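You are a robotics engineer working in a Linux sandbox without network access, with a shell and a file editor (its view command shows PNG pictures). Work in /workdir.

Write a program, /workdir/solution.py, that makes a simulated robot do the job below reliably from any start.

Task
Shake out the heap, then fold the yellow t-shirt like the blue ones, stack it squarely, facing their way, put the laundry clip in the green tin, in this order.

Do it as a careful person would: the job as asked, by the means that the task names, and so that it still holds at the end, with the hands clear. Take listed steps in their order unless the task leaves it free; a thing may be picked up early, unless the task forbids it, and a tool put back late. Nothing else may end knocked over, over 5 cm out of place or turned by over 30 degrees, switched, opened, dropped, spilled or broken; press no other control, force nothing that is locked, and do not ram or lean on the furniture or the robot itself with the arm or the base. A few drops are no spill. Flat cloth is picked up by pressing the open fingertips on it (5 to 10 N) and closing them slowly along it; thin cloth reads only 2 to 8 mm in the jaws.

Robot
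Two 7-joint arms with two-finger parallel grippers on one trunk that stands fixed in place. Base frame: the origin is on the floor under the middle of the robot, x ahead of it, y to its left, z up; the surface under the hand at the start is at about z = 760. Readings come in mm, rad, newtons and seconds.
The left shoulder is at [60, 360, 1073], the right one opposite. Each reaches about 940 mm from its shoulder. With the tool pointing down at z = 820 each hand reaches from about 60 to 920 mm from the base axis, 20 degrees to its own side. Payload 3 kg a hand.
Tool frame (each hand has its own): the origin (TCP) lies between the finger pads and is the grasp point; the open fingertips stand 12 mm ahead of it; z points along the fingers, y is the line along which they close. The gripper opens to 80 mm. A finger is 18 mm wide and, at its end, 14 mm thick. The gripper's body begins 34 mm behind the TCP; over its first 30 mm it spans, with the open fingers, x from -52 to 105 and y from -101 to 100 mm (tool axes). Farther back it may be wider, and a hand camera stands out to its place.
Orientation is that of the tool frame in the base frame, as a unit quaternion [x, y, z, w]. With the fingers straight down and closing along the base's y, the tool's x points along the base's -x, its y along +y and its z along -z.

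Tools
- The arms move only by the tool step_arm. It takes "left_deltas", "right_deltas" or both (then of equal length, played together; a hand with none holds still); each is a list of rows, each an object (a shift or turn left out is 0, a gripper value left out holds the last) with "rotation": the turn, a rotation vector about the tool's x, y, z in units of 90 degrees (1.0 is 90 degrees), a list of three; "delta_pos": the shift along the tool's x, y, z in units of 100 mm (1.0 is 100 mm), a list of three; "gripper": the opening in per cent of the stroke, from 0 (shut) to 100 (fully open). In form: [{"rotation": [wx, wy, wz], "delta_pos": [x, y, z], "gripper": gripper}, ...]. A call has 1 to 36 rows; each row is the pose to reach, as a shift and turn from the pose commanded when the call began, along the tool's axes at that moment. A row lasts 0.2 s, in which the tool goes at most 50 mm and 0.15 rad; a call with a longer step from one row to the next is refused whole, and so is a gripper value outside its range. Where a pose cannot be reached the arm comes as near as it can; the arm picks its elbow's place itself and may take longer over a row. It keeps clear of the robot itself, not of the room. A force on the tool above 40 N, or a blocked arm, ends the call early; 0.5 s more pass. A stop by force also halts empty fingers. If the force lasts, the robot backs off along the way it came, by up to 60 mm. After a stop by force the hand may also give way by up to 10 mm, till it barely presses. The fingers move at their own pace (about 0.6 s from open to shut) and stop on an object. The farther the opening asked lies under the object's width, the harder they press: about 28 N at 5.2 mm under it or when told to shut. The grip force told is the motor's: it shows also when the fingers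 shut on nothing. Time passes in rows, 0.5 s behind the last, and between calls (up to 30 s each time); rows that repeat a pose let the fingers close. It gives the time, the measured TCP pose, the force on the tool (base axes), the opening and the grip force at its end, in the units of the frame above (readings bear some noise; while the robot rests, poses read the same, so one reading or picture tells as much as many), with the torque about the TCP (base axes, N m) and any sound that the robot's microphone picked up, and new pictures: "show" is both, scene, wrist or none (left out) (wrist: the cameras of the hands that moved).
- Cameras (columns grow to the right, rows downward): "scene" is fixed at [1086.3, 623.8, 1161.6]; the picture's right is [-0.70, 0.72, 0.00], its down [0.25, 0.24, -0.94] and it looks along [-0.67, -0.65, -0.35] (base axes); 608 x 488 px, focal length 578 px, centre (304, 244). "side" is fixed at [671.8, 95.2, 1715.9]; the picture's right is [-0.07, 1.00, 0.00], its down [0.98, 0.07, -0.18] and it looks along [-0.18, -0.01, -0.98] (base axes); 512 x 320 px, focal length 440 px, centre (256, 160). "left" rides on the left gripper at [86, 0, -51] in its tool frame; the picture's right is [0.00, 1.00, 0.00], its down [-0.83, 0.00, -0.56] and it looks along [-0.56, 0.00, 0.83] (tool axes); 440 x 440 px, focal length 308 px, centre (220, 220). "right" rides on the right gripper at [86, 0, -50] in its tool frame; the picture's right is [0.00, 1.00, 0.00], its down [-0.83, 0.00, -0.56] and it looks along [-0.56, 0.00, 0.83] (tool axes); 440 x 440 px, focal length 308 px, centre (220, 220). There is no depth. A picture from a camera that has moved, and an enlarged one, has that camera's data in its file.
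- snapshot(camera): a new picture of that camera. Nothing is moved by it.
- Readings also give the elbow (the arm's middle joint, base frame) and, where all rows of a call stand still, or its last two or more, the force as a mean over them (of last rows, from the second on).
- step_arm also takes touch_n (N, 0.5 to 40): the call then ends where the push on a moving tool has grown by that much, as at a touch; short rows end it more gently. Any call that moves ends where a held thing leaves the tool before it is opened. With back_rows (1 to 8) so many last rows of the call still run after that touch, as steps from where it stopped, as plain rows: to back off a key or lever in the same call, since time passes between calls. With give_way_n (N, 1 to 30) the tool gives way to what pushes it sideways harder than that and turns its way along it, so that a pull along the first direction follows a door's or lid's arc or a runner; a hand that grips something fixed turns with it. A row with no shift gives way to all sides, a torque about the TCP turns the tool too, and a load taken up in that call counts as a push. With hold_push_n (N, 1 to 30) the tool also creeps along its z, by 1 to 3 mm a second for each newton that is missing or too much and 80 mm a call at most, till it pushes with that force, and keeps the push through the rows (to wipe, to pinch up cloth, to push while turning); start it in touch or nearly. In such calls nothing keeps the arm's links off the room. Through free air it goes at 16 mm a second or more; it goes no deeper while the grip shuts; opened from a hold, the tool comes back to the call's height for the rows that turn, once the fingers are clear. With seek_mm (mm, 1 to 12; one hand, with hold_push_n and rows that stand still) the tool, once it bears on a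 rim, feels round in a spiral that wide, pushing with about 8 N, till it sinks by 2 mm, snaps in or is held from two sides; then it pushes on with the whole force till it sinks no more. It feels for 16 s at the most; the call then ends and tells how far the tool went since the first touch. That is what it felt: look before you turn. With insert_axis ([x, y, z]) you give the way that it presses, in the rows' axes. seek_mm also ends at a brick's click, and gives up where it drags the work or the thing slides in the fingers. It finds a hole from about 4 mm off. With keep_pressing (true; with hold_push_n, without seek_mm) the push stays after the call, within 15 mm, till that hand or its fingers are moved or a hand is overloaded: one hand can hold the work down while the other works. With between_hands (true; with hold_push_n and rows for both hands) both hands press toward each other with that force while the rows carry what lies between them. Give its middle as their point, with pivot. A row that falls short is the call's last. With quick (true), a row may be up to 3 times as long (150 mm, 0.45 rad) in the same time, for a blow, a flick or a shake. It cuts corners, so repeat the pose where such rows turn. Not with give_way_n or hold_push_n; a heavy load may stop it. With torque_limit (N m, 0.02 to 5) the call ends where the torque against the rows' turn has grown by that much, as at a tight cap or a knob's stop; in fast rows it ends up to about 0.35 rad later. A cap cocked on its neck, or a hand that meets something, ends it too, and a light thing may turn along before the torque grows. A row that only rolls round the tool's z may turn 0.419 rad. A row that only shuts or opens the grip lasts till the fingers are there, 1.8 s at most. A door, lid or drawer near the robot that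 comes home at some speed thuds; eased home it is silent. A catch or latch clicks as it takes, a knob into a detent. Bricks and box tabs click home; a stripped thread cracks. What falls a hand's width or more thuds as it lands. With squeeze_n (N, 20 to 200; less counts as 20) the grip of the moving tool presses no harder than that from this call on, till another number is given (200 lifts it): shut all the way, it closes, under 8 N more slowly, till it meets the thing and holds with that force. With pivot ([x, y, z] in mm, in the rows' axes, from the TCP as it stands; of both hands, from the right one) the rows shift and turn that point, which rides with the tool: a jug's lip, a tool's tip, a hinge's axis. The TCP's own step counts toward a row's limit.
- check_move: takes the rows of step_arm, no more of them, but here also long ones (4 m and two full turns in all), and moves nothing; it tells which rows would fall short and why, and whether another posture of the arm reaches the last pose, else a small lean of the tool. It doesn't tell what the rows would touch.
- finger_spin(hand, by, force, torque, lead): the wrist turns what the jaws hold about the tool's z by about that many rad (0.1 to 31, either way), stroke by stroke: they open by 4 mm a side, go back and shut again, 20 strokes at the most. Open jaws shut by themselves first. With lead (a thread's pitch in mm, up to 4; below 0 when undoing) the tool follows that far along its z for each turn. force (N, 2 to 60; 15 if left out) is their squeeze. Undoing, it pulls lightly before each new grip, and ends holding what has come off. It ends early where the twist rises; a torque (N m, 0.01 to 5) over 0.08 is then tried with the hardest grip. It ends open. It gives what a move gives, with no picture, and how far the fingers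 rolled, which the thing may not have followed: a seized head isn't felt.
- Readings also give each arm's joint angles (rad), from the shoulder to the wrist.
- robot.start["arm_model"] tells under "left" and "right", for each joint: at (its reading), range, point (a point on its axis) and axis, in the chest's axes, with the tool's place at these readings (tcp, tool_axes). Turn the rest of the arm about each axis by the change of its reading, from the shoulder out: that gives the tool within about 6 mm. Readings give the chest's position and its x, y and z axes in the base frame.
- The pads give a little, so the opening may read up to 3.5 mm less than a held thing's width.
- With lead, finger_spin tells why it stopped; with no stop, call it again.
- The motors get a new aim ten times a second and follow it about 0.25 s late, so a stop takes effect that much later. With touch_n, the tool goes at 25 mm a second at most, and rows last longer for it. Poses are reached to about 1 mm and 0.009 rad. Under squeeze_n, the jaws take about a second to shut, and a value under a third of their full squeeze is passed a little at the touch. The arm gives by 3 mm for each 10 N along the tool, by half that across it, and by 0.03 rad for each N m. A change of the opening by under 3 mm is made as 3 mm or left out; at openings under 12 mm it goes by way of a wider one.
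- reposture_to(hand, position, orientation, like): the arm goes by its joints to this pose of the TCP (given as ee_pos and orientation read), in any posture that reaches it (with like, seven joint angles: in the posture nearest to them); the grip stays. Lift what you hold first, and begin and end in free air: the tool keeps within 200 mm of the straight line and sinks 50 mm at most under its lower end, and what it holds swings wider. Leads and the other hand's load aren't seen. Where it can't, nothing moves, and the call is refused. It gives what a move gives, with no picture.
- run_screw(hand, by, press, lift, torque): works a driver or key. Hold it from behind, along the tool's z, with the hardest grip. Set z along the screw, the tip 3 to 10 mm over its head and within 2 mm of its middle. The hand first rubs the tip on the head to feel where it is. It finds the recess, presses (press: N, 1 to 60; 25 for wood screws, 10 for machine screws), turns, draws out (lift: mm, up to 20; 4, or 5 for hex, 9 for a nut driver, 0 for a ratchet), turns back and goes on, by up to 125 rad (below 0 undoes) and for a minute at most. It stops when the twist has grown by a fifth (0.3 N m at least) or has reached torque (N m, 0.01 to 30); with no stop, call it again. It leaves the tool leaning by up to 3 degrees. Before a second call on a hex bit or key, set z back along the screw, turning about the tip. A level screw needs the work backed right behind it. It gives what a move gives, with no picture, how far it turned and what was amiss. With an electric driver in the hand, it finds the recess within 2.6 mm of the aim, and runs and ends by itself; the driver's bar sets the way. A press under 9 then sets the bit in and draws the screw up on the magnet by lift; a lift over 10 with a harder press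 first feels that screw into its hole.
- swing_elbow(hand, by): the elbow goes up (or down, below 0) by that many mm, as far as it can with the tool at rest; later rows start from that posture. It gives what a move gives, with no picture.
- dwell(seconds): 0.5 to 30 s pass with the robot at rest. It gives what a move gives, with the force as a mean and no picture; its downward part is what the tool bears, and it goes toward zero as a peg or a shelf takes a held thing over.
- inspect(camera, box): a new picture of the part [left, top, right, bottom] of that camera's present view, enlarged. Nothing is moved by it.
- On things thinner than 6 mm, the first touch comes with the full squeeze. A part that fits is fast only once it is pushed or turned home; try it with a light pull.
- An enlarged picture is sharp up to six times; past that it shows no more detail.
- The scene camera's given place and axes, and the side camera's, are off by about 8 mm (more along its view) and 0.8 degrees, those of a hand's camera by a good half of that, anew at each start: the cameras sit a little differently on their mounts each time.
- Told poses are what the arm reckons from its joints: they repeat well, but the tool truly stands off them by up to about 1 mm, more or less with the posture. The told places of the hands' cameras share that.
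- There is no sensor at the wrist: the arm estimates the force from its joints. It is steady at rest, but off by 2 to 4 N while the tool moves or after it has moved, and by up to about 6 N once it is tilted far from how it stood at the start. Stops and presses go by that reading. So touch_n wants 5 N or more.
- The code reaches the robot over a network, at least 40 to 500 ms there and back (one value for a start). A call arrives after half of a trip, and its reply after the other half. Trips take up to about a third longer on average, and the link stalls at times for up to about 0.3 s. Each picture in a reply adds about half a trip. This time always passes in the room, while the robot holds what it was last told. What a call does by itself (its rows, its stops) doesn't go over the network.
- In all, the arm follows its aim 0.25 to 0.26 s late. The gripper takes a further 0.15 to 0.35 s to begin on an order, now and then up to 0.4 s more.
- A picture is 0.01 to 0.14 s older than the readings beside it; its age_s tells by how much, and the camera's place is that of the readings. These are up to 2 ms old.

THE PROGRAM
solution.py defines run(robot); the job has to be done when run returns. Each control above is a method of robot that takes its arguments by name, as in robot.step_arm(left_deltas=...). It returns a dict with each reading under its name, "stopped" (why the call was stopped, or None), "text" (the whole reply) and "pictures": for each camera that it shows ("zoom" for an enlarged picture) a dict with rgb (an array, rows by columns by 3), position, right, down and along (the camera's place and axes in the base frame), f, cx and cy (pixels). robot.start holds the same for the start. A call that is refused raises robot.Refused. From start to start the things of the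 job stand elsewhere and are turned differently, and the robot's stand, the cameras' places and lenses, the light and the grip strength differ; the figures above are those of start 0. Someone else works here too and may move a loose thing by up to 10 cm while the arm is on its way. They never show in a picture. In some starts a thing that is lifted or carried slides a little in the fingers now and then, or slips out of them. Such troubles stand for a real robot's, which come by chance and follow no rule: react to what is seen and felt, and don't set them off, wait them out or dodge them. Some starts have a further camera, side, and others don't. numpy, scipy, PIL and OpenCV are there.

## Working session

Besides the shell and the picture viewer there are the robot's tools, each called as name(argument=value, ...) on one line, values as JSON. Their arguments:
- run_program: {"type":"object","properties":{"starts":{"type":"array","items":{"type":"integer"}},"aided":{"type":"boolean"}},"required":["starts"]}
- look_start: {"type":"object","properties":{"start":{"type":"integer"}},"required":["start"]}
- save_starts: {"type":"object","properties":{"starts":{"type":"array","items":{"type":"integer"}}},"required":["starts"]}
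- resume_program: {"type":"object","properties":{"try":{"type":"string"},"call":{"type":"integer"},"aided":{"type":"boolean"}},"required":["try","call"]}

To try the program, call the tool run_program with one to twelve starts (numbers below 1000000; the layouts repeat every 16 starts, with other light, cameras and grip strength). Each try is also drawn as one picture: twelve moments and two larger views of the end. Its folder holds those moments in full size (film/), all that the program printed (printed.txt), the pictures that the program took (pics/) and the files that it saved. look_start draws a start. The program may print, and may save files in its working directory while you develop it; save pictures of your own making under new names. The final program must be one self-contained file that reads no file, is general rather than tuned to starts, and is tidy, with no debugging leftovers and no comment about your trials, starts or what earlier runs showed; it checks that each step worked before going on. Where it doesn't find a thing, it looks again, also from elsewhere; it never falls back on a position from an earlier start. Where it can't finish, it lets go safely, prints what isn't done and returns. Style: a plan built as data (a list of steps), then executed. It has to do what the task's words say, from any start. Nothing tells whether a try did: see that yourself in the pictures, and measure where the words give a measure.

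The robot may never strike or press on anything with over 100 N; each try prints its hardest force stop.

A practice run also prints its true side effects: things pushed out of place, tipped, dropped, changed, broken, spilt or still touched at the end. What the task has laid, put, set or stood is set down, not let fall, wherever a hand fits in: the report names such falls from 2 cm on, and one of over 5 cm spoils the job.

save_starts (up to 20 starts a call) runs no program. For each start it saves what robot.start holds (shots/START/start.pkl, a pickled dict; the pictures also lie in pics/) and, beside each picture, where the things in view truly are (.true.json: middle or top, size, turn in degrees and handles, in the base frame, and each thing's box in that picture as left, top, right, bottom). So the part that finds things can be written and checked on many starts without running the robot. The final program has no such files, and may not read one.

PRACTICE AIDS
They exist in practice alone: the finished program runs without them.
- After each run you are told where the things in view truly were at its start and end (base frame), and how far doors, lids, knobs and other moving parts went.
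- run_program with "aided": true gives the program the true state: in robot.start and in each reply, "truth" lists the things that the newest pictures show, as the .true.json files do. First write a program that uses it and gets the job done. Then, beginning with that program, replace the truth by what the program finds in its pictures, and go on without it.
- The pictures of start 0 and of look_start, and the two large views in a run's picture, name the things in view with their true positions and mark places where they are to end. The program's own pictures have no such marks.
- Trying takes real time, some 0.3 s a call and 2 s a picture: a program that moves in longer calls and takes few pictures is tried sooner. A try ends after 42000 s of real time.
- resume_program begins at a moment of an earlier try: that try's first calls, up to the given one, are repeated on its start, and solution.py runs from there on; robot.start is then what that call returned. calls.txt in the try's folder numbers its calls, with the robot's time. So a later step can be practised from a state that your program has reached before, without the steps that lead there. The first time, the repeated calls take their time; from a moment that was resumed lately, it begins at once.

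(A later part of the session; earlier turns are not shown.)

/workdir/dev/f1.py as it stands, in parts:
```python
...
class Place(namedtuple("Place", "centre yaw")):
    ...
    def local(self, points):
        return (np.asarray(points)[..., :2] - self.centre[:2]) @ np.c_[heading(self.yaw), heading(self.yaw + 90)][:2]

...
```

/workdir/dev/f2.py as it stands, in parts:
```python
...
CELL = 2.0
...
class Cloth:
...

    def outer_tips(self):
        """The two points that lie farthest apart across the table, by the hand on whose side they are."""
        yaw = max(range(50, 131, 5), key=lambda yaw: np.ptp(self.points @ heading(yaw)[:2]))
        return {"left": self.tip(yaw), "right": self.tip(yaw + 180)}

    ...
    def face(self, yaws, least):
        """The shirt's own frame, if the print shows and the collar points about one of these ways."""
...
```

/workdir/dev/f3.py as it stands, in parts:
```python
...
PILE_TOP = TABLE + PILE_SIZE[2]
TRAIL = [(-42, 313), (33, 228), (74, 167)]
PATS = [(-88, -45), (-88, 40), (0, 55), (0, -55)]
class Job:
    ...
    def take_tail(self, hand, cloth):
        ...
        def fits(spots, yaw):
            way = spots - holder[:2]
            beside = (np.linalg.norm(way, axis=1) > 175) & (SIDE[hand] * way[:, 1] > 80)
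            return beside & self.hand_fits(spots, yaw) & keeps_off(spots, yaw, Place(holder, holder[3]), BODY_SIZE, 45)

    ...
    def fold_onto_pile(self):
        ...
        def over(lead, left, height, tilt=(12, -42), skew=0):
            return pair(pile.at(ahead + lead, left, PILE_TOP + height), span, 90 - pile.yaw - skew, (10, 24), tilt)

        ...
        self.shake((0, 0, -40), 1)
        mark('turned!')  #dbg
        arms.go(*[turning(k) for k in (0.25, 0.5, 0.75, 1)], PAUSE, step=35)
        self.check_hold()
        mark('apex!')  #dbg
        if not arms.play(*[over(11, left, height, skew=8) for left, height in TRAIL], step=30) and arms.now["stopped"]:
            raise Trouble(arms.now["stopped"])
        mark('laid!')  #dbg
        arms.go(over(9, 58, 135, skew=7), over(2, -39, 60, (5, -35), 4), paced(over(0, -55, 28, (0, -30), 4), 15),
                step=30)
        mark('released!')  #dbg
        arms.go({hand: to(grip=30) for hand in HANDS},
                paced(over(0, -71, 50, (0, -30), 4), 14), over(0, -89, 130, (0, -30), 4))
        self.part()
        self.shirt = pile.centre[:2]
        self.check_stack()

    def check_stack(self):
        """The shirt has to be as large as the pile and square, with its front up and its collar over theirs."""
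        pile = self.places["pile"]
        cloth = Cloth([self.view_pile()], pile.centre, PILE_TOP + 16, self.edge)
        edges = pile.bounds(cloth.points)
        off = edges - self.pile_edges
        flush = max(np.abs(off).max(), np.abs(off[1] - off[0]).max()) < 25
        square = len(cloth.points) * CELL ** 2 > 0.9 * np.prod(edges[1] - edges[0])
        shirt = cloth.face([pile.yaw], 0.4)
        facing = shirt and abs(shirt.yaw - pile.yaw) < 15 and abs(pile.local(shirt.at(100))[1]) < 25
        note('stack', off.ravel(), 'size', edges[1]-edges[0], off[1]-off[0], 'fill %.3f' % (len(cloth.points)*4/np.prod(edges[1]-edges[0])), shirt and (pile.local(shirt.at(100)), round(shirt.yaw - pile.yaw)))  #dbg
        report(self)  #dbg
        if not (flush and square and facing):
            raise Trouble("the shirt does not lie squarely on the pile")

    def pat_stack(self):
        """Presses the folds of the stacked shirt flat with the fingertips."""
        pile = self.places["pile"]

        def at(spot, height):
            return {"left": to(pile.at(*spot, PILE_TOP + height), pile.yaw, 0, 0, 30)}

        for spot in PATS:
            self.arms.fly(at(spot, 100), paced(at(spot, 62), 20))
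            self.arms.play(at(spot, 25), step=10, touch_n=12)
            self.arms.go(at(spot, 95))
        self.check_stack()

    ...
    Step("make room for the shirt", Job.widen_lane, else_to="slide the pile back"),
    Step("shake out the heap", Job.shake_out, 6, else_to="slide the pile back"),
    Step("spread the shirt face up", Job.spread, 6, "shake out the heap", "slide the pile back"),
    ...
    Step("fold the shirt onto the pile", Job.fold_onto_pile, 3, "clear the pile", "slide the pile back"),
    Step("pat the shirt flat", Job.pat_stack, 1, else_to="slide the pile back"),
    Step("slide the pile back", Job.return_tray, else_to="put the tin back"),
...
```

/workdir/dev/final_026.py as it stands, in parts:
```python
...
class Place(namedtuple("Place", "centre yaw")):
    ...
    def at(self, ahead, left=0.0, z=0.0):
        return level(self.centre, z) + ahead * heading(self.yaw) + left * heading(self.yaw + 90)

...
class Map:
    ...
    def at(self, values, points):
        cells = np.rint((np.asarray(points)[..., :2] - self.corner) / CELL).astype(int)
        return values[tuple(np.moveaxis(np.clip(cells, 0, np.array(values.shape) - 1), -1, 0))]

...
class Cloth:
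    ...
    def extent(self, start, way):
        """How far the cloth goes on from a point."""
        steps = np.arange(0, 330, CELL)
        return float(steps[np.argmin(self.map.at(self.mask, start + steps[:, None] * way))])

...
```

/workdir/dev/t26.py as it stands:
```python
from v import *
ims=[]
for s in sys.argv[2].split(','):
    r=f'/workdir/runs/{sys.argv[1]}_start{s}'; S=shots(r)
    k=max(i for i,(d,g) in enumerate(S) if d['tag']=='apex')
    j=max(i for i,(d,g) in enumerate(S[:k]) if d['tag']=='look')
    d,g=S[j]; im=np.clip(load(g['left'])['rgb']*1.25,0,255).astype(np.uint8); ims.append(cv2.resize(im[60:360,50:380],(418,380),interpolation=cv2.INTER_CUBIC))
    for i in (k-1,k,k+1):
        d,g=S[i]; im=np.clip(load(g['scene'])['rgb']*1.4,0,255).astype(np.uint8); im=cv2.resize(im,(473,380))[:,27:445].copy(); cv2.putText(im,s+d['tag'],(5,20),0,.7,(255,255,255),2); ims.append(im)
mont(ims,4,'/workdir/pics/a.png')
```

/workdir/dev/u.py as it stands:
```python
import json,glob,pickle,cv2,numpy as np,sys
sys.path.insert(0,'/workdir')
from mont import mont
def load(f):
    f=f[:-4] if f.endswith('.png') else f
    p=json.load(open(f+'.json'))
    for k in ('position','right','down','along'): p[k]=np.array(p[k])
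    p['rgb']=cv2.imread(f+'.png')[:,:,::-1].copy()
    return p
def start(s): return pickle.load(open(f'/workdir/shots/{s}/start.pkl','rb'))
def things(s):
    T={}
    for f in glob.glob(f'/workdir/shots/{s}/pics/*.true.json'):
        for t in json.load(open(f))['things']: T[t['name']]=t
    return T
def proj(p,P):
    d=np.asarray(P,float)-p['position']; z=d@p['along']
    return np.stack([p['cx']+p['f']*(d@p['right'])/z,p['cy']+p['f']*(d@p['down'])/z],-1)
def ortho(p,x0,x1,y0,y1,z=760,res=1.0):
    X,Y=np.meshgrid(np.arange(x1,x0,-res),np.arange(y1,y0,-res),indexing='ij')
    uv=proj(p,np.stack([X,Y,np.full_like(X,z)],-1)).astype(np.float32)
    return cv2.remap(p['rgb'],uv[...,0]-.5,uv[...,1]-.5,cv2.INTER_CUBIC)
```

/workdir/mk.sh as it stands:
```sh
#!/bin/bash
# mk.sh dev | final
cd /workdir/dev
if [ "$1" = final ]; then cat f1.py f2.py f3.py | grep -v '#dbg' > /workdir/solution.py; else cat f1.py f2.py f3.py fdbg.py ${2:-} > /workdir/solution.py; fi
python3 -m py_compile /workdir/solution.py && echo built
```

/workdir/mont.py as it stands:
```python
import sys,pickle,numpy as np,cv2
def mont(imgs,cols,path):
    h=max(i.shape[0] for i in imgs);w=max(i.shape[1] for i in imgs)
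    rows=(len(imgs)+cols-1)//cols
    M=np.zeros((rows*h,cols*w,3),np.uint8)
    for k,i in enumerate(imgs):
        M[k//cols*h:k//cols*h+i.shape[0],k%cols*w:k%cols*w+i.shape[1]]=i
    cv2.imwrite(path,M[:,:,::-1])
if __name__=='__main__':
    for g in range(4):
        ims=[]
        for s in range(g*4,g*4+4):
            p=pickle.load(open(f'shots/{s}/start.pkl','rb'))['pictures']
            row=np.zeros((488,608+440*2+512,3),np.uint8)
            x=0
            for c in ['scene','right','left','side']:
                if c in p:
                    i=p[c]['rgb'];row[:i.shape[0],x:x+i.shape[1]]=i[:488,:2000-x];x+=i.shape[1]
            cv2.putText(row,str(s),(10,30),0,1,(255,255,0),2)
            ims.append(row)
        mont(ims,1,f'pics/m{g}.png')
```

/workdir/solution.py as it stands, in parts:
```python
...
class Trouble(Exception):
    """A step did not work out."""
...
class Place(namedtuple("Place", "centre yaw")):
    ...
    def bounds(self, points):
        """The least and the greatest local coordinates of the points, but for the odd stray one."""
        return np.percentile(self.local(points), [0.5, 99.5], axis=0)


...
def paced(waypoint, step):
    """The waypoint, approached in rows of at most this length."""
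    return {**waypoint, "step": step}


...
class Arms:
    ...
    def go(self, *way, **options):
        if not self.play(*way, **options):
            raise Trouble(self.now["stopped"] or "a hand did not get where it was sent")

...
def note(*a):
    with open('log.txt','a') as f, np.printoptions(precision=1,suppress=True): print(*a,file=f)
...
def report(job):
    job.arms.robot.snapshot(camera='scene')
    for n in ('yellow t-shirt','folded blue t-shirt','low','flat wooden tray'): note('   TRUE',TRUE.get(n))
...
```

```bash
cd /workdir/dev; for s in 58 19 17 52; do grep -E "^(half|pinch )" ../runs/028_start$s/log.txt | tail -2 | sed -E 's/Place\(centre=array//g; s/ +/ /g; s/([0-9]\.[0-9])[0-9]+/\1/g'; done; python3 t31.py 028 | cut -c1-200; python3 t26.py 028 58,19,17
```

```text
half ([634.2, -77.7, 0. ]), yaw=90.8) -28.0
pinch {'left': ([714.1, 67.5, 0. ]), yaw=-89.1), 'right': ([716.1, -74.5, 0. ]), yaw=90.8)} {'left': 15, 'right': -7}
half ([ 658.2, -112.1, 0. ]), yaw=86.8) -26.0
pinch {'left': ([748.1, 27.1, 0. ]), yaw=-93.1), 'right': ([ 740.4, -110.7, 0. ]), yaw=86.8)} {'left': 15, 'right': -7}
half ([637.8, -27.9, 0. ]), yaw=91.0) -34.0
pinch {'left': ([717.1, 117.6, 0. ]), yaw=-88.9), 'right': ([719.9, -34.4, 0. ]), yaw=91.0)} {'left': 15, 'right': -7}
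half ([646.7, -70.4, 0. ]), yaw=87.5) -22.0
pinch {'left': ([734.8, 70. , 0. ]), yaw=-92.4), 'right': ([729.1, -63.9, 0. ]), yaw=87.5)} {'left': 15, 'right': -7}
028 17 fold -34 holds 142 -7 hem (162,77) (167,-161) grip 7.4 7.8 | hang (141,-28,236) (161,-13,76) (86,10,306) (106,-20,148) | (89,100) (-122,85) (-112,-79) (101,-72)
028 19 fold -26 holds 142 6 hem (169,103) (160,-113) grip 7.2 7.2 | hang (143,-14,252) (184,-23,64) (75,40,305) (101,-38,138) | (88,96) (-118,78) (-97,-78) (105,-68)
028 27 fold -28 holds 143 -6 hem (181,123) (146,-112) grip 8.1 6.5 | hang (173,-16,227) (140,0,40) (94,12,304) (113,-43,138) | (95,96) (-95,103) (-108,-72) (97,-86)
028 30 fold -20 holds 141 0 hem (185,77) (185,-150) grip 6.7 4.0 | hang (151,-22,242) (190,-15,60) (75,43,298) (119,-36,140) | (93,86) (-114,94) (-102,-77) (102,-86)
028 52 fold -22 holds 142 10 hem (181,93) (200,-124) grip 6.5 6.5 | hang (156,-4,256) (196,-24,62) (84,33,310) (110,-37,142) | (91,79) (-115,78) (-102,-79) (108,-77)
028 55 fold -20 holds 141 2 hem (185,103) (172,-125) grip 6.8 0.0 | hang (166,-15,254) (192,-9,60) (87,21,314) (120,-36,142) | (93,94) (-87,102) (-95,-67) (106,-69)
028 56 fold -34 holds 143 -13 hem (152,115) (152,-118) grip 7.1 4.3 | hang (157,-28,228) (175,-16,74) (93,27,307) (99,-40,138) | (95,91) (-104,80) (-97,-80) (108,-77)
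028 57 fold -30 holds 142 -9 hem (169,84) (142,-136) grip 7.2 7.0 | hang (153,-29,238) (164,-3,67) (83,7,313) (111,-31,135) | (89,104) (-106,91) (-109,-74) (95,-77)
028 58 fold -28 holds 143 2 hem (186,70) (178,-174) grip 7.3 7.0 | hang (166,2,231) (177,-20,90) (76,33,309) (121,-52,139) | (85,98) (-105,72) (-106,-71) (100,-86)
028 60 fold -20 holds 142 1 hem (188,89) (190,-152) grip 6.9 5.3 | hang (171,-13,241) (194,-20,79) (86,16,312) (117,-37,138) | (92,96) (-114,89) (-97,-79) (94,-85)
028 63 fold -30 holds 143 -8 hem (172,76) (164,-164) grip 6.5 4.8 | hang (166,-22,228) (168,-14,88) (94,5,307) (112,-29,145) | (96,96) (-112,86) (-107,-76) (97,-83)
```

View /workdir/pics/a.png

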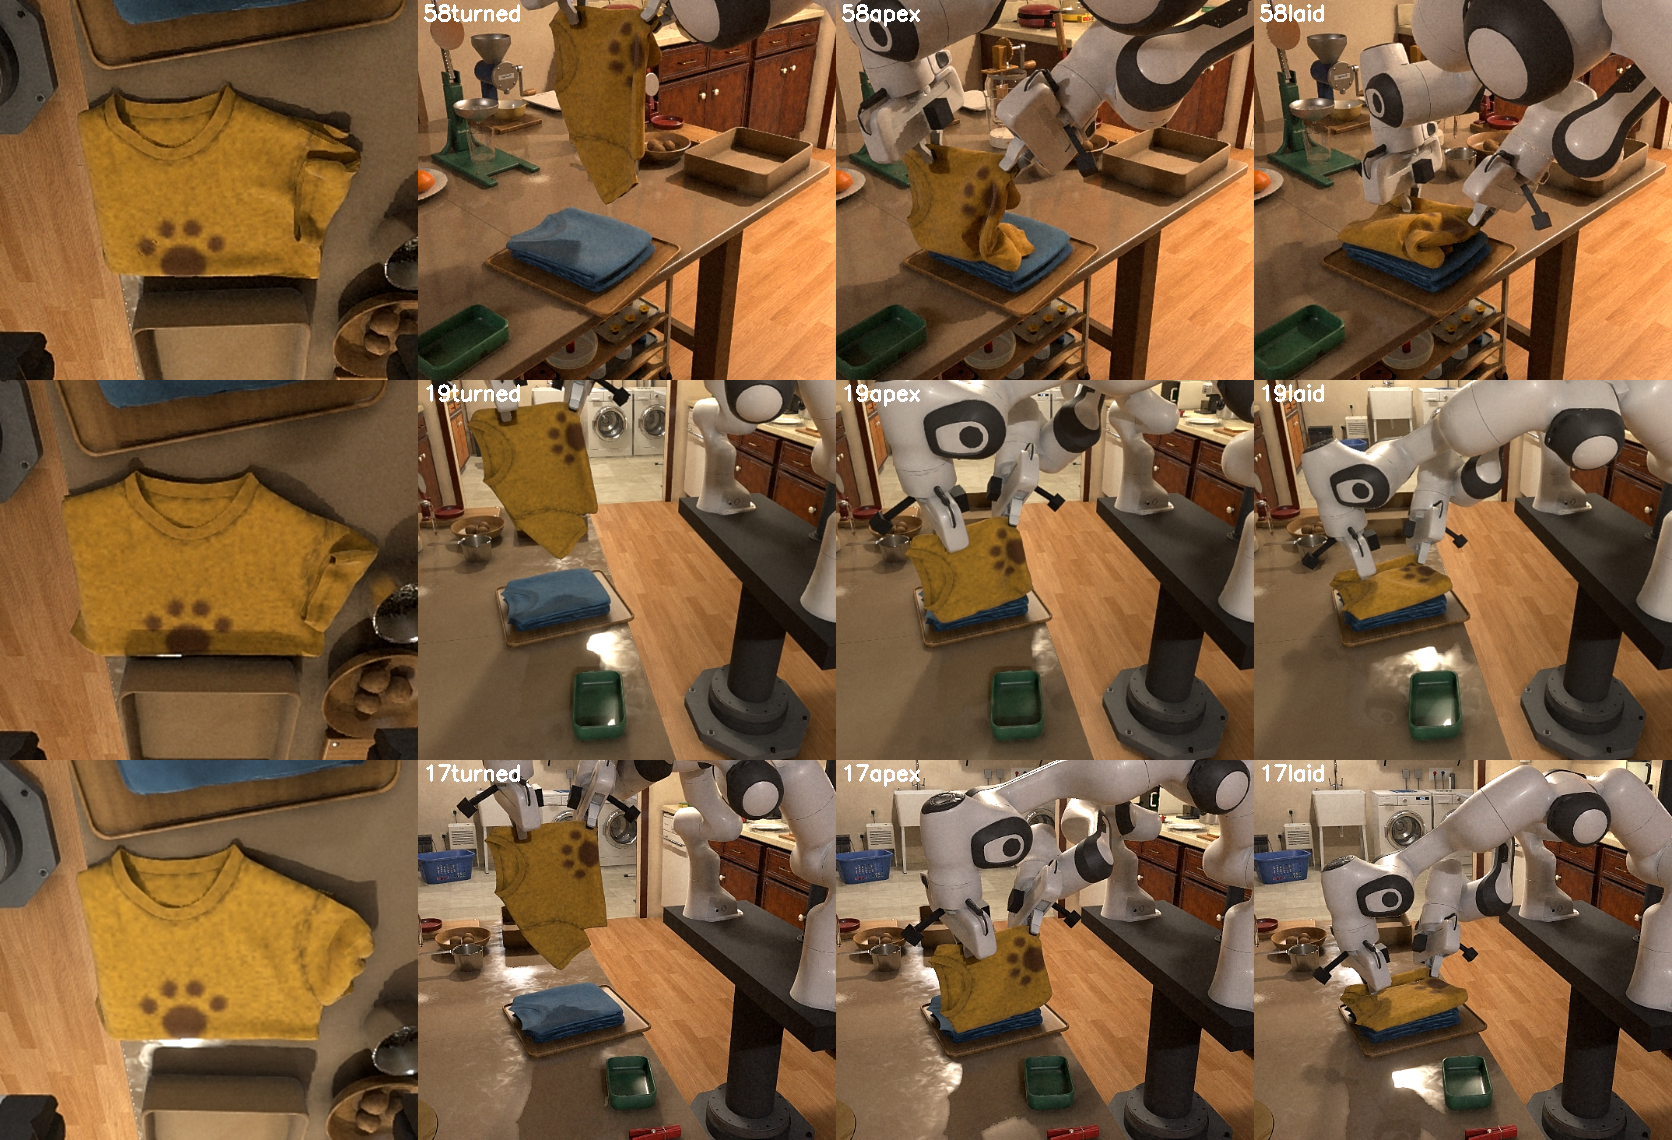

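```bash
cd /workdir/dev; cat > t33.py <<'E'
# straightness of the stack's edges
from u import *
G={}; exec(open('/workdir/dev/final_026.py').read(),G)
for run in sys.argv[1:]:
  for r in sorted(glob.glob(f'/workdir/runs/{run}_start*'),key=lambda r:int(r.split('start')[1])):
    P=[load(f) for f in sorted(glob.glob(r+'/pics/*_left.png'))]
    P=[p for p in P if p['along'][2]<-0.995]; s=r.split('start')[1]
    if len(P)<3: continue
    pile=G['find_pile'](P[-3],P[-3]['position']); out=[]
    for b in P[-2:]:
        c=G['Cloth']([b],pile.centre,822,553); H=G['heading']
        o=''
        for way,half,mid in((90,80,-8),(-90,80,-8),(180,65,0)):
            t=np.linspace(-half,half,33)
            e=np.array([c.extent(pile.at(mid)+k*H(pile.yaw+way+90),H(pile.yaw+way)) for k in t])
            res=e-np.polyval(np.polyfit(t,e,1),t)
            o+=' %2d/%2d'%(np.ptp(e),np.ptp(res))
        hull=cv2.contourArea(cv2.convexHull(c.points.astype(np.float32)))
        out.append(o+' sol %.3f'%(len(c.points)*4/hull))
    print(run,s,' |'.join(out))
E
python3 t33.py 026 027 028
```

```text
026 50  18/ 3 10/ 8  8/ 5 sol 0.964 | 16/ 4 14/ 8  6/ 3 sol 0.970
026 52  14/ 5 10/ 9 12/ 5 sol 0.955 | 14/ 4 16/14  8/ 6 sol 0.960
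026 53  10/ 3 10/ 9  8/ 5 sol 0.944 |  8/ 3 12/ 8 10/ 5 sol 0.957
026 54  98/95 100/94 56/54 sol 0.922 | 98/95 104/96 54/53 sol 0.924
026 55  108/103 108/105 58/56 sol 0.913 | 110/107 112/104 54/56 sol 0.921
026 56  100/98 110/96 58/62 sol 0.908 | 100/99 112/100 60/61 sol 0.916
026 57  108/105 112/104 52/57 sol 0.928 | 108/105 114/106 52/56 sol 0.934
026 58  36/14 10/10  8/ 5 sol 0.945 | 34/12  8/ 7 10/ 5 sol 0.951
026 60  14/ 4  8/ 8 10/ 6 sol 0.953 | 14/ 4  6/ 6 10/ 5 sol 0.970
026 61  12/ 9 22/ 8  8/ 5 sol 0.956 | 14/11 22/12  6/ 3 sol 0.958
026 63  18/ 5  8/ 5  2/ 3 sol 0.967 | 16/ 4  4/ 4  4/ 3 sol 0.969
026 64  22/14 12/ 9  8/ 6 sol 0.954 | 18/ 7  8/ 9  8/ 6 sol 0.966
027 17  90/88 96/93 58/59 sol 0.917 | 90/84 96/91 56/59 sol 0.923
027 19  94/92 92/87 44/43 sol 0.885 | 96/94 96/87 44/43 sol 0.895
027 27  90/88 92/89 44/48 sol 0.922 | 90/88 96/89 46/47 sol 0.928
027 30  98/97 92/84 52/51 sol 0.929 | 96/95 98/86 50/49 sol 0.927
027 50  92/87 90/83 52/48 sol 0.905 | 92/90 98/87 52/50 sol 0.919
027 52  96/89 94/88 54/51 sol 0.904 | 98/97 98/86 52/50 sol 0.915
027 54  82/80 92/83 46/45 sol 0.918 | 84/82 96/83 46/44 sol 0.920
027 55  94/92 94/87 48/52 sol 0.915 | 94/92 106/89 48/50 sol 0.918
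027 56  88/87 90/86 54/56 sol 0.891 | 94/92 100/89 50/54 sol 0.875
027 57  96/94 98/89 54/57 sol 0.909 | 98/96 100/89 52/54 sol 0.914
027 58  100/98 92/85 42/44 sol 0.919 | 100/98 94/86 38/42 sol 0.928
027 61  94/85 92/88 46/45 sol 0.920 | 96/87 100/87 44/44 sol 0.916
028 17  100/96 88/85 56/52 sol 0.918 | 102/93 90/84 56/53 sol 0.925
028 19  98/88 90/87 54/44 sol 0.919 | 98/88 90/87 52/44 sol 0.921
028 27  102/94 90/86 48/46 sol 0.930 | 102/94 92/83 48/48 sol 0.929
028 30  100/98 96/87 50/51 sol 0.924 | 102/100 102/89 50/50 sol 0.929
028 52  88/84 94/90 50/46 sol 0.922 | 96/91 96/92 46/44 sol 0.913
028 55  102/97 82/78 46/44 sol 0.922 | 104/97 84/76 44/43 sol 0.925
028 56  94/85 88/81 50/46 sol 0.908 | 96/85 92/83 48/48 sol 0.911
028 57  104/99 88/86 56/54 sol 0.919 | 104/99 94/86 56/56 sol 0.922
028 58  98/91 92/83 46/45 sol 0.892 | 100/91 92/85 46/44 sol 0.909
028 60  98/93 90/81 46/43 sol 0.921 | 98/93 92/83 44/42 sol 0.932
028 63  100/95 92/88 54/50 sol 0.917 | 98/93 94/90 54/52 sol 0.925
```

```bash
cd /workdir/dev; python3 - <<'E'
s=open('t33.py').read()
a=s.index("        for way,half"); b=s.index("        hull=")
s=s[:a]+'''        A,L=pile.local(c.points).T; lo,hi=np.percentile(A,[.5,99.5])
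        for side in(1,-1):
            t=np.linspace(lo+22,hi-35,20)
            e=np.array([(side*L)[np.abs(A-k)<3].max() for k in t])
            res=e-np.polyval(np.polyfit(t,e,1),t)
            o+=' %2d/%2d'%(np.ptp(e),np.ptp(res))
'''+s[b:]
open('t33.py','w').write(s)
E
python3 t33.py 026 027 028
```

```text
026 50  18/ 3  7/ 6 sol 0.964 | 16/ 2 13/ 9 sol 0.970
026 52  14/ 3 10/10 sol 0.955 | 14/ 3 15/12 sol 0.960
026 53  10/ 3 12/12 sol 0.944 |  8/ 3  7/ 5 sol 0.957
026 54  17/ 2  5/ 5 sol 0.922 | 19/ 5  8/ 7 sol 0.924
026 55  35/14 12/ 8 sol 0.913 | 36/12  9/10 sol 0.921
026 56  21/15 12/ 7 sol 0.908 | 23/15 10/ 5 sol 0.916
026 57  13/ 5 13/12 sol 0.928 | 13/ 4 13/13 sol 0.934
026 58  37/ 7  9/ 8 sol 0.945 | 37/ 8  5/ 5 sol 0.951
026 60  15/ 3  7/ 7 sol 0.953 | 15/ 3  7/ 6 sol 0.970
026 61  13/ 8 21/ 8 sol 0.956 | 13/ 9 22/13 sol 0.958
026 63  17/ 3  5/ 5 sol 0.967 | 15/ 3  5/ 5 sol 0.969
026 64  20/10 12/ 7 sol 0.954 | 18/ 5  8/ 8 sol 0.966
027 17  11/ 5  7/ 4 sol 0.917 | 11/ 7  5/ 5 sol 0.923
027 19  31/25  5/ 3 sol 0.885 | 27/18  6/ 6 sol 0.895
027 27  17/ 3  5/ 5 sol 0.922 | 15/ 2  6/ 5 sol 0.928
027 30  20/ 3  3/ 4 sol 0.929 | 19/ 4  9/ 8 sol 0.927
027 50  14/ 7  7/ 3 sol 0.905 | 16/ 4 12/ 5 sol 0.919
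027 52  16/11 10/ 9 sol 0.904 | 20/ 8 16/12 sol 0.915
027 54  12/ 2  7/ 4 sol 0.918 | 14/ 1 13/ 3 sol 0.920
027 55  26/ 1  7/ 5 sol 0.915 | 28/ 3 14/10 sol 0.918
027 56  21/12  8/ 3 sol 0.891 | 28/19 10/10 sol 0.875
027 57  16/ 5  8/ 7 sol 0.909 | 19/ 7 10/ 7 sol 0.914
027 58  21/ 9  7/ 4 sol 0.919 | 18/ 7  7/ 4 sol 0.928
027 61  10/ 7  6/ 8 sol 0.920 | 11/12 15/16 sol 0.916
028 17   4/ 2 11/ 4 sol 0.918 |  4/ 2  8/ 6 sol 0.925
028 19   7/ 2 10/10 sol 0.919 |  6/ 4  7/ 4 sol 0.921
028 27   8/ 3  6/ 5 sol 0.930 |  8/ 3  7/ 5 sol 0.929
028 30   9/ 4  8/ 5 sol 0.924 |  9/ 4 13/ 5 sol 0.929
028 52   7/ 2 11/ 7 sol 0.922 | 14/12  9/ 6 sol 0.913
028 55   8/ 3  5/ 4 sol 0.922 |  7/ 4  8/ 6 sol 0.925
028 56   7/ 7  7/ 5 sol 0.908 |  9/ 9  7/ 7 sol 0.911
028 57   3/ 2  8/ 8 sol 0.919 |  3/ 2 12/12 sol 0.922
028 58  12/12  5/ 5 sol 0.892 | 12/12  5/ 3 sol 0.909
028 60   2/ 1  6/ 5 sol 0.921 |  1/ 1  5/ 5 sol 0.932
028 63   7/ 7 11/ 8 sol 0.917 |  5/ 5 12/10 sol 0.925
```

```bash
cd /workdir/runs; for d in 027_start* 028_start*; do echo "$d $(grep -E '^\.pat_stack' $d/log.txt | awk 'NR%3==2' | sed -E 's/.*L \[[0-9-]+, [0-9-]+, ([0-9]+)\] [0-9.]+ \[[0-9-]+, [0-9-]+, ([0-9-]+)\].*/\1(\2)/' | tr '\n' ' ') top $(grep "TRUE {'name': 'yellow" $d/log.txt | sed -E "s/.*'top_z': ([0-9]+).*/\1/" | tr '\n' ' ')"; done
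```

```text
027_start17 831(2) 832(0) 832(3) 831(2)  top 853 842 
027_start19 831(1) 831(-1) 832(2) 832(0)  top 864 850 
027_start27 831(3) 831(3) 832(5) 832(4)  top 840 837 
027_start30 831(2) 831(0) 832(3) 831(1)  top 843 835 
027_start50 831(5) 832(2) 831(5) 832(2)  top 852 841 
027_start52 832(-1) 831(0) 832(2) 831(0)  top 846 841 
027_start54 831(1) 831(3) 831(1) 832(2)  top 848 838 
027_start55 831(1) 831(0) 831(3) 831(2)  top 846 841 
027_start56 832(0) 831(1) 832(3) 831(0)  top 858 849 
027_start57 832(3) 832(1) 832(4) 830(2)  top 843 839 
027_start58 831(4) 832(2) 831(3) 832(2)  top 858 850 
027_start61 831(2) 831(2) 832(3) 832(4)  top 854 843 
028_start17 831(3) 831(2) 831(2) 831(2)  top 843 836 
028_start19 831(0) 832(1) 832(-1) 832(0)  top 846 840 
028_start27 832(3) 832(0) 831(2) 832(2)  top 844 841 
028_start30 831(0) 831(1) 831(2) 832(2)  top 843 838 
028_start50  top 
028_start52 830(-1) 831(1) 832(-1) 832(0)  top 847 839 
028_start55 831(1) 832(3) 832(3) 831(3)  top 848 841 
028_start56 831(1) 832(0) 832(2) 832(0)  top 848 840 
028_start57 832(2) 831(3) 831(2) 832(1)  top 851 838 
028_start58 831(1) 832(3) 832(6) 832(2)  top 865 851 
028_start60 832(2) 831(2) 831(1) 832(2)  top 840 836 
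028_start63 831(2) 831(2) 832(2) 831(4)  top 850 838 
```

```bash
cd /workdir/dev; python3 - <<'E'
s=open('t33.py').read()
a=s.index("        A,L="); b=s.index("    print(run")
s=s[:a]+'''        hull=cv2.fillConvexPoly(np.zeros(c.mask.shape,np.uint8),cv2.convexHull(np.argwhere(c.mask)[:,::-1].astype(np.int32)),1)
        d=G['ndimage'].distance_transform_edt(hull)*2*~c.mask
        A,L=np.moveaxis(pile.local(c.map.xy),-1,0)
        e=np.percentile(pile.local(c.points),[.5,99.5],axis=0)
        out.append('L %2d R %2d hullfill %.3f'%(d[(L>45)&(A<60)].max(),d[(L<-45)&(A<60)].max(),hull.sum()*4/np.prod(e[1]-e[0])))
'''+s[b:]
open('t33.py','w').write(s)
E
python3 t33.py 026 027 028
```

```text
026 50 L  6 R  4 hullfill 1.027 |L  4 R  4 hullfill 1.025
026 52 L  4 R  6 hullfill 1.024 |L  4 R  6 hullfill 1.023
026 53 L  8 R  8 hullfill 1.044 |L 10 R  8 hullfill 1.042
026 54 L  4 R  6 hullfill 1.027 |L  4 R  4 hullfill 1.026
026 55 L 19 R 10 hullfill 0.975 |L 18 R  5 hullfill 0.981
026 56 L 16 R 13 hullfill 1.001 |L 18 R 12 hullfill 0.999
026 57 L  4 R  6 hullfill 1.015 |L  2 R  6 hullfill 1.012
026 58 L 14 R  8 hullfill 0.976 |L 16 R  6 hullfill 0.979
026 60 L 10 R  6 hullfill 1.028 |L  4 R  4 hullfill 1.019
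026 61 L 10 R  4 hullfill 1.018 |L 10 R  4 hullfill 1.019
026 63 L  6 R  5 hullfill 1.033 |L  6 R  4 hullfill 1.031
026 64 L 14 R  8 hullfill 1.023 |L 10 R 10 hullfill 1.028
027 17 L  4 R  6 hullfill 1.029 |L  4 R  6 hullfill 1.039
027 19 L 27 R  4 hullfill 1.017 |L 22 R  4 hullfill 1.012
027 27 L  2 R  6 hullfill 1.032 |L  2 R  6 hullfill 1.026
027 30 L  2 R  5 hullfill 0.994 |L  2 R  6 hullfill 1.001
027 50 L  8 R  8 hullfill 1.034 |L  6 R  8 hullfill 1.012
027 52 L  8 R 10 hullfill 1.009 |L  8 R  8 hullfill 1.000
027 54 L  6 R  6 hullfill 1.037 |L  4 R  4 hullfill 1.020
027 55 L  2 R  6 hullfill 0.982 |L  4 R  6 hullfill 0.983
027 56 L 14 R  8 hullfill 1.017 |L 20 R  8 hullfill 1.020
027 57 L  4 R  8 hullfill 1.030 |L  5 R  5 hullfill 1.024
027 58 L 10 R  4 hullfill 1.010 |L 10 R  4 hullfill 1.016
027 61 L  4 R  6 hullfill 1.039 |L  4 R  6 hullfill 1.024
028 17 L  2 R  6 hullfill 1.033 |L  2 R  5 hullfill 1.033
028 19 L  4 R  8 hullfill 0.999 |L  5 R  7 hullfill 1.021
028 27 L  4 R  5 hullfill 1.051 |L  4 R  4 hullfill 1.047
028 30 L  4 R  6 hullfill 1.028 |L  4 R  6 hullfill 1.026
028 52 L  2 R  5 hullfill 1.025 |L 10 R  6 hullfill 1.020
028 55 L  4 R  5 hullfill 1.030 |L  5 R  4 hullfill 1.037
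028 56 L  6 R  5 hullfill 1.059 |L  8 R  6 hullfill 1.070
028 57 L  2 R  5 hullfill 1.041 |L  2 R  6 hullfill 1.044
028 58 L 24 R  6 hullfill 1.065 |L 22 R  4 hullfill 1.050
028 60 L  4 R  6 hullfill 1.053 |L  2 R  6 hullfill 1.042
028 63 L  4 R 10 hullfill 1.048 |L  4 R 10 hullfill 1.044
```

```bash
cd /workdir/dev; cat x5.py; python3 t27.py 025 $(ls -d ../runs/025_start* | sed 's/.*start//' | sort -n | tr '\n' ' ') | cut -c1-170
```

```text
INJ={10287:('shake_and_trail',1,'left'),7804:('shake_and_trail',2,'right'),11161:('spread',1,'left'),11496:('spread',1,'right'),9495:('fold_across',2,'right'),9111:('fold_across',1,'left'),7731:('fold_onto_pile',2,'left'),11405:('bad',0,''),11052:('spread',1,'both')}
_ch=Job.check_hold; CNT={}
def check_hold(self):
    f=sys._getframe(1)
    while f.f_code.co_name in('shake',): f=f.f_back
    n=f.f_code.co_name; CNT[n]=CNT.get(n,0)+1; inj=INJ.get(self.k)
    if inj and inj[:2]==(n,CNT[n]):
        H=[inj[2]]
        if inj[2]=='both':
            self.arms.go(pair([690,self.lane,1100],250),PAUSE,PAUSE); H=HANDS
        note('TROUBLE injected'); self.arms.go({h:to(grip=30) for h in H},PAUSE,PAUSE,PAUSE); self.arms.go({h:to(grip=0) for h in H})
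    _ch(self)
Job.check_hold=check_hold
_cs=Job.check_stack
def check_stack(self):
    _cs(self); CNT['cs']=CNT.get('cs',0)+1
    if self.k==11405 and CNT['cs']==1: raise Trouble('injected')
Job.check_stack=check_stack
class Enough(BaseException): pass
_pl=Arms.play
def play_capped(self,*a,**k):
    if self.now['time']>560: raise Enough()
    if not TAG[0]:
        f=sys._getframe(1)
        while f.f_code.co_name in('go','fly','release','take_pictures'): f=f.f_back
        TAG[0]='.'+f.f_code.co_name
    return _pl(self,*a,**k)
Arms.play=play_capped
_run=run
def run(robot):
    try: _run(robot)
    except Enough: print('cut short')
== 17

   STEP shake out the heap
 !injected !the left hand holds no cloth
   STEP shake out the heap
  t= 84 span 376 L(H1:26|5.1) R(S1:79|7.4) open 0.37 near: S2(590,82) N(675,-165) hem 330F ->l
  t=112 span 378 L(S2:27|4.7) R(S1:83|7.4) open 0.37 near: H1(582,65) H2(650,-187) N(711,-46) hem 284T
   STEP spread the shirt face up
 !the shirt lies too near the basket
   STEP shake out the heap
  t=145 span 377 L(S2:41|3.9) R(H2:109|3.5) open 0.34 near: S1(562,-33) H2(691,-234) H1(692,-73) hem 211T ->r
  t=174 span 377 L(S2:41|3.9) R(S1:25|3.9) open 0.46 near: H2(536,-78) H1(648,219) hem 306T
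   STEP spread the shirt face up

== 19

   STEP shake out the heap
  t= 56 span 377 L(S1:35|5.3) R(S2:43|5.0) !injected !the right hand holds no cloth
   STEP shake out the heap
  t= 90 span 377 L(S1:24|4.8) R(S2:79|4.8) open 0.2 near: H2(673,57) hem 358F ->r
  t=119 span 322 L(S1:24|4.8) R(H2:107|4.1) open 0.37 near: S2(524,73) H1(671,-202) hem 196F ->l
  t=143 span 376 L(S2:57|3.6) R(H2:86|4.3) open 0.38 near: S1(557,-44) N(690,170) hem 226T ->r
  t=171 span 377 L(S2:51|3.6) R(S1:36|4.1) open 0.48 near: H2(557,-107) H1(603,210) hem 311T
   STEP spread the shirt face up

== 22

   STEP shake out the heap
  t= 79 span 376 L(S2:49|4.6) R(S1:22|4.0) open 0.46 near: H2(576,-105) H1(596,213) hem 321T
   STEP spread the shirt face up
 !injected !the left hand holds no cloth
   STEP shake out the heap
  t=132 span 322 L(S2:158|4.0) R(H2:9|4.3) open 0.45 near: S1(591,-116) N(602,124) hem 291F ->l
  t=159 span 376 L(N:38|3.3) R(H2:9|4.3) open 0.39 near: S2(609,191) H1(651,-152) S1(719,43) hem 349F ->r
  t=185 span 376 L(N:36|3.3) R(H1:15|4.0) open 0.33 near: H2(605,-99) S2(649,57) hem 260T ->r
  t=211 span 377 L(N:35|3.3) R(H2:19|3.6) open 0.25 near: H1(641,-116) hem 288F ->l !a hand did not get where it was sent
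   STEP shake out the heap
 !the fingers get no cloth
   STEP shake out the heap
  t=267 span 379 L(N:42|3.6) R(H2:74|3.0) open 0.24 near: H1(658,-109) S2(698,25) S1(714,132) hem 324F ->r
  t=295 span 375 L(N:44|3.6) R(H1:23|4.0) open 0.34 near: H2(610,-125) S2(692,38) S1(693,227) hem 369T ->r
  t=322 span 375 L(N:46|3.6) R(H2:24|4.0) open 0.28 near: H1(623,-97) S1(707,124) hem 242F ->l !a hand did not get where it was sent
   STEP shake out the heap
 !the fingers get no cloth
   STEP shake out the heap
  t=381 span 377 L(N:21 S1:100|5.3) R(H2:25|2.0) open 0.2 near: H1(679,-86) hem 270F ->r
  t=409 span 377 L(N:21 S1:96|5.3) R(H1:22 H2:85|3.3) open 0.18 near:  hem 351F ->l
  t=436 span 324 L(S2:83|4.0) R(S2:344|0.0) !the right hand holds no cloth
   STEP shake out the heap
  t=467 span 378 L(S2:66 N:110|7.6) R(H2:70|2.6) open 0.31 near: S1(596,32) hem 354F ->l
  t=493 span 375 L(S1:27|3.3) R(H2:26|2.6) open 0.63 near: S2(543,19) H1(564,-198) N(595,196) hem 392T ->r
  t=519 span 378 L(S1:27|3.3) R(H1:26|3.6) open 0.52 near: S2(546,-96) N(608,141) H2(635,-58) hem 320F ->l
  t=548 span 377 L(N:58|3.0) R(H1:26|3.6) open 0.49 near: S1(561,176) H2(621,-164) S2(691,82) hem 346F ->r
== 25

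   STEP shake out the heap
  t= 87 span 378 L(S1:34|4.2) R(S2:31|6.6) open 0.32 near: H1(640,-170) H2(642,143) hem 308T
   STEP spread the shirt face up
 !injected !the right hand holds no cloth
   STEP shake out the heap
  t=151 span 376 L(H2:21|4.4) R(S2:100|4.1) open 0.3 near: S1(610,93) H1(654,11) N(703,-146) hem 324F ->l
  t=184 span 377 L(S1:28|3.7) R(S2:99|4.1) open 0.48 near: H2(550,105) H1(565,-201) hem 312T
   STEP spread the shirt face up

== 26

   STEP shake out the heap
  t= 60 span 358 L(S2:104|3.7) R(S1:42|3.0) open 0.45 near: H1(601,177) H2(607,-140) hem 312T
   STEP spread the shirt face up

== 27

   STEP shake out the heap
  t= 68 span 375 L(S1:28|4.0) R(S2:54|6.5) open 0.33 near: H2(654,127) H1(664,-182) hem 312T
   STEP spread the shirt face up
 !injected !the right hand holds no cloth
   STEP shake out the heap
  t=164 span 375 L(S1:134|5.3) R(S2:33|4.7) open 0.27 near: H1(650,-56) H2(705,192) hem 280T
   STEP spread the shirt face up
 !the shirt does not hang by its hem
   STEP shake out the heap
  t=230 span 282 L(S1:25|7.8) R(S2:55|6.2) open 0.17 near:  hem 372F ->r
  t=260 span 293 L(S1:25|7.4) R(S2:153|3.1) open 0.24 near: H1(653,-120) hem 297T
   STEP spread the shirt face up
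 !the shirt does not hang by its hem
   STEP shake out the heap
 !the heap is too small for both hands
   STEP shake out the heap
  t=343 span 378 L(S1:41|5.0) R(S2:38|3.7) open 0.35 near: H1(597,-58) H2(673,244) hem 314T
   STEP spread the shirt face up
 !the clip is not in the fingers
== 28

   STEP shake out the heap
  t= 61 span 377 L(S2:32|6.6) R(S1:33|4.6) open 0.43 near: H1(602,172) H2(610,-146) hem 304T
   STEP spread the shirt face up
 !injected !the left hand holds no cloth
   STEP shake out the heap
  t=151 span 295 L(S2:89 H1:125|4.6) R(S1:102|5.3) open 0.16 near:  hem 335F ->r
  t=175 span 307 L(S2:87 H1:128|4.6) R(H2:38|4.4) open 0.37 near: S1(606,-125) N(674,124) H1(717,100) hem 223T ->r
  t=202 span 377 L(S2:90 H1:121|4.6) R(S1:27|3.5) open 0.2 near:  hem 333F ->r
  t=227 span 296 L(S2:95 H1:122|4.6) R(S1:79|5.3) open 0.18 near: H2(716,-72) hem 354F ->r
  t=250 span 245 L(S2:101 H1:114|4.6) R(N:51 H2:88|4.0) open 0.18 near: S1(696,-138) hem 355F ->r
  t=277 span 376 L(S2:97 H1:121|4.6) R(S1:16|3.7) open 0.2 near: H2(692,-10) hem 384F ->l
  t=302 span 239 L(N:23 H2:64|4.2) R(S1:16|3.7) open 0.27 near: H1(556,122) S2(631,215) hem 62T ->l
  t=329 span 377 L(H1:50|3.5) R(S1:15|3.7) open 0.4 near: S2(576,148) H2(639,47) N(659,-98) hem 315F ->l !the hem does not come to lie flat
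   STEP shake out the heap
  t=372 span 376 L(S2:36|4.2) R(S1:72|4.2) open 0.48 near: H1(579,134) H2(584,-175) hem 312T
   STEP spread the shirt face up

== 29

   STEP shake out the heap
  t= 58 span 377 L(S1:26|4.0) R(S2:24|4.3) open 0.43 near: H2(600,132) H1(601,-178) hem 288T
   STEP spread the shirt face up
 !injected !the left hand holds no cloth
   STEP shake out the heap
  t=236 span 226 L(H1:31 S2:59|8.6) R(S1:132|7.9) open 0.16 near:  hem 251T ->l !the left hand holds no cloth
   STEP shake out the heap
  t=297 span 254 L(H1:39 N:48|7.3) R(S1:123|6.9) open 0.12 near:  hem 326F ->l
  t=325 span 298 L(S2:67|2.6) R(S1:118 H2:125|6.9) open 0.22 near: H1(645,-32) hem 257F ->r
  t=352 span 312 L(S2:69|2.6) R(H1:41|3.6) open 0.57 near: S1(563,65) H2(568,-191) N(612,198) hem 346T ->r
  t=378 span 376 L(S2:62|2.6) R(H2:49|3.6) open 0.48 near: S1(546,-133) N(627,108) H1(694,-30) hem 320F ->r
  t=404 span 378 L(S2:63|2.6) R(S1:36|4.3) open 0.54 near: H2(543,-121) H1(571,195) N(700,9) hem 310T
   STEP spread the shirt face up

== 30

   STEP shake out the heap
  t= 58 span 374 L(S1:35|4.3) R(S2:26|6.8) open 0.34 near: H1(623,-159) H2(645,153) hem 297T
   STEP spread the shirt face up
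 !injected
   STEP shake out the heap
  t=264 span 355 L(S2:81|3.8) R(S1:61|3.4) open 0.43 near: H1(595,155) H2(605,-160) hem 302T
   STEP spread the shirt face up

== 31

   STEP shake out the heap
  t= 86 span 376 L(S2:110|3.2) R(S1:33|5.2) open 0.44 near: H1(597,178) H2(602,-139) hem 318T
   STEP spread the shirt face up
 !injected !the left hand holds no cloth
   STEP shake out the heap
  t=146 span 378 L(S2:16|3.4) R(S1:81|4.3) open 0.44 near: H2(566,-153) H1(606,152) hem 315T
   STEP spread the shirt face up

== 32

   STEP shake out the heap
  t= 73 span 374 L(S2:33|4.8) R(S1:50|2.9) open 0.41 near: H1(610,184) H2(615,-131) hem 292T
   STEP spread the shirt face up

== 36

   STEP shake out the heap
  t= 72 span 373 L(S1:41|5.0) R(S2:44|5.0) open 0.34 near: H1(641,-168) H2(645,142) hem 304T
   STEP spread the shirt face up
 !the clip is not in the fingers
```

```bash
cd /workdir/dev; cp f3.py f3_028.py; cp f2.py f2_028.py; python3 - <<'E'
def edit(fn,pairs):
    s=open(fn).read()
    for a,b in pairs:
        assert s.count(a)==1,a
        s=s.replace(a,b)
    open(fn,'w').write(s)
edit('f2.py',[('''    def outer_tips(self):
''','''    def is_square(self, place):
        """Whether the outline is a rectangle in line with the place, with no dent but at the collar and the print."""
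        corners = cv2.convexHull(np.argwhere(self.mask)[:, ::-1].astype(np.int32))
        hull = cv2.fillConvexPoly(np.zeros(self.mask.shape, np.uint8), corners, 1)
        ahead, left = np.moveaxis(place.local(self.map.xy), -1, 0)
        dent = CELL * ndimage.distance_transform_edt(hull)[~self.mask & (np.abs(left) > 45) & (ahead < 60)].max()
        note('dent', dent, 'fill %.3f' % (hull.sum() * 4 / np.ptp(place.bounds(self.points), axis=0).prod()))  #dbg
        return dent < 15 and hull.sum() * CELL ** 2 > 0.98 * np.ptp(place.bounds(self.points), axis=0).prod()

    def outer_tips(self):
''')])
s=open('f3.py').read()
a=s.index("        edges = pile.bounds(cloth.points)\n"); b=s.index("    def pat_stack")
s=s[:a]+'''        off = pile.bounds(cloth.points) - self.pile_edges
        flush = max(np.abs(off).max(), np.abs(off[1] - off[0]).max()) < 25
        shirt = cloth.face([pile.yaw], 0.4)
        facing = shirt and abs(shirt.yaw - pile.yaw) < 15 and abs(pile.local(shirt.at(100))[1]) < 25
        note('stack', off.ravel(), 'size', off[1]-off[0], shirt and (pile.local(shirt.at(100)), round(shirt.yaw - pile.yaw)))  #dbg
        report(self)  #dbg
        if not (cloth.is_square(pile) and flush and facing):
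            raise Trouble("the shirt does not lie squarely on the pile")

'''+s[b:]
open('f3.py','w').write(s)
edit('f3.py',[("TRAIL = [(-42, 313), (33, 228), (74, 167)]","TRAIL = [(-46, 313), (28, 229), (60, 200), (73, 167)]"),
("arms.go(over(9, 58, 135, skew=7), over(2, -39, 60, (5, -35), 4), paced(over(0, -55, 28, (0, -30), 4), 15),","arms.go(over(9, 56, 135, skew=7), over(2, -43, 60, (5, -35), 4), paced(over(0, -59, 28, (0, -30), 4), 15),"),
("paced(over(0, -71, 50, (0, -30), 4), 14), over(0, -89, 130, (0, -30), 4))","paced(over(0, -75, 50, (0, -30), 4), 14), over(0, -93, 130, (0, -30), 4))"),
("SIDE[hand] * way[:, 1] > 80","SIDE[hand] * way[:, 1] > 100"),
("Job.shake_out, 6,","Job.shake_out, 8,"),
('Job.pat_stack, 1, else_to="slide the pile back")','Job.pat_stack, 2, "clear the pile", "slide the pile back")'),
])
E
cd ..; ./mk.sh final; awk 'length>120' solution.py; grep -nE "note\(|mark\(|#dbg|report\(|compare\(" solution.py; cd dev; cat > t34.py <<'E'
from u import *
G={}; exec(open('/workdir/solution.py').read(),G)
for run in sys.argv[1:]:
  o=[]
  for r in sorted(glob.glob(f'/workdir/runs/{run}_start*'),key=lambda r:int(r.split('start')[1])):
    P=[load(f) for f in sorted(glob.glob(r+'/pics/*_left.png'))]
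    P=[p for p in P if p['along'][2]<-0.995]; s=r.split('start')[1]
    if len(P)<3: continue
    pile=G['find_pile'](P[-3],P[-3]['position'])
    o.append(s+':'+''.join('TF'[not G['Cloth']([b],pile.centre,822,553).is_square(pile)] for b in P[-2:]))
  print(run,*o)
E
python3 t34.py 026 027 028; python3 fake2.py 1 3 2>&1 | tail
```

```text
built
026 50:TT 52:TT 53:TT 54:TT 55:FF 56:FF 57:TT 58:FF 60:TT 61:TT 63:TT 64:TT
027 17:TT 19:FF 27:TT 30:TT 50:TT 52:TT 54:TT 55:TT 56:TF 57:TT 58:TT 61:TT
028 17:TT 19:TT 27:TT 30:TT 52:TT 55:TT 56:TT 57:TT 58:FF 60:TT 63:TT
  HIT bring the pile near left finger pile [707. 329. 789.] by 25
  HIT fold the shirt onto the pile right finger pile [605. 218. 834.] by -1
  HIT make room for the shirt left finger pile [568. 286. 788.] by 25
  HIT slide the pile back left finger pile [593. 297. 815.] by 6
  HIT slide the pile back left body pile [623. 303. 788.] by -2
1 calls 222 time 436
  HIT bring the pile near left finger pile [758. 348. 789.] by 25
  HIT fold the shirt onto the pile right finger pile [604. 212. 834.] by -1
  HIT slide the pile back left finger pile [568. 284. 788.] by 25
3 calls 131 time 249
```

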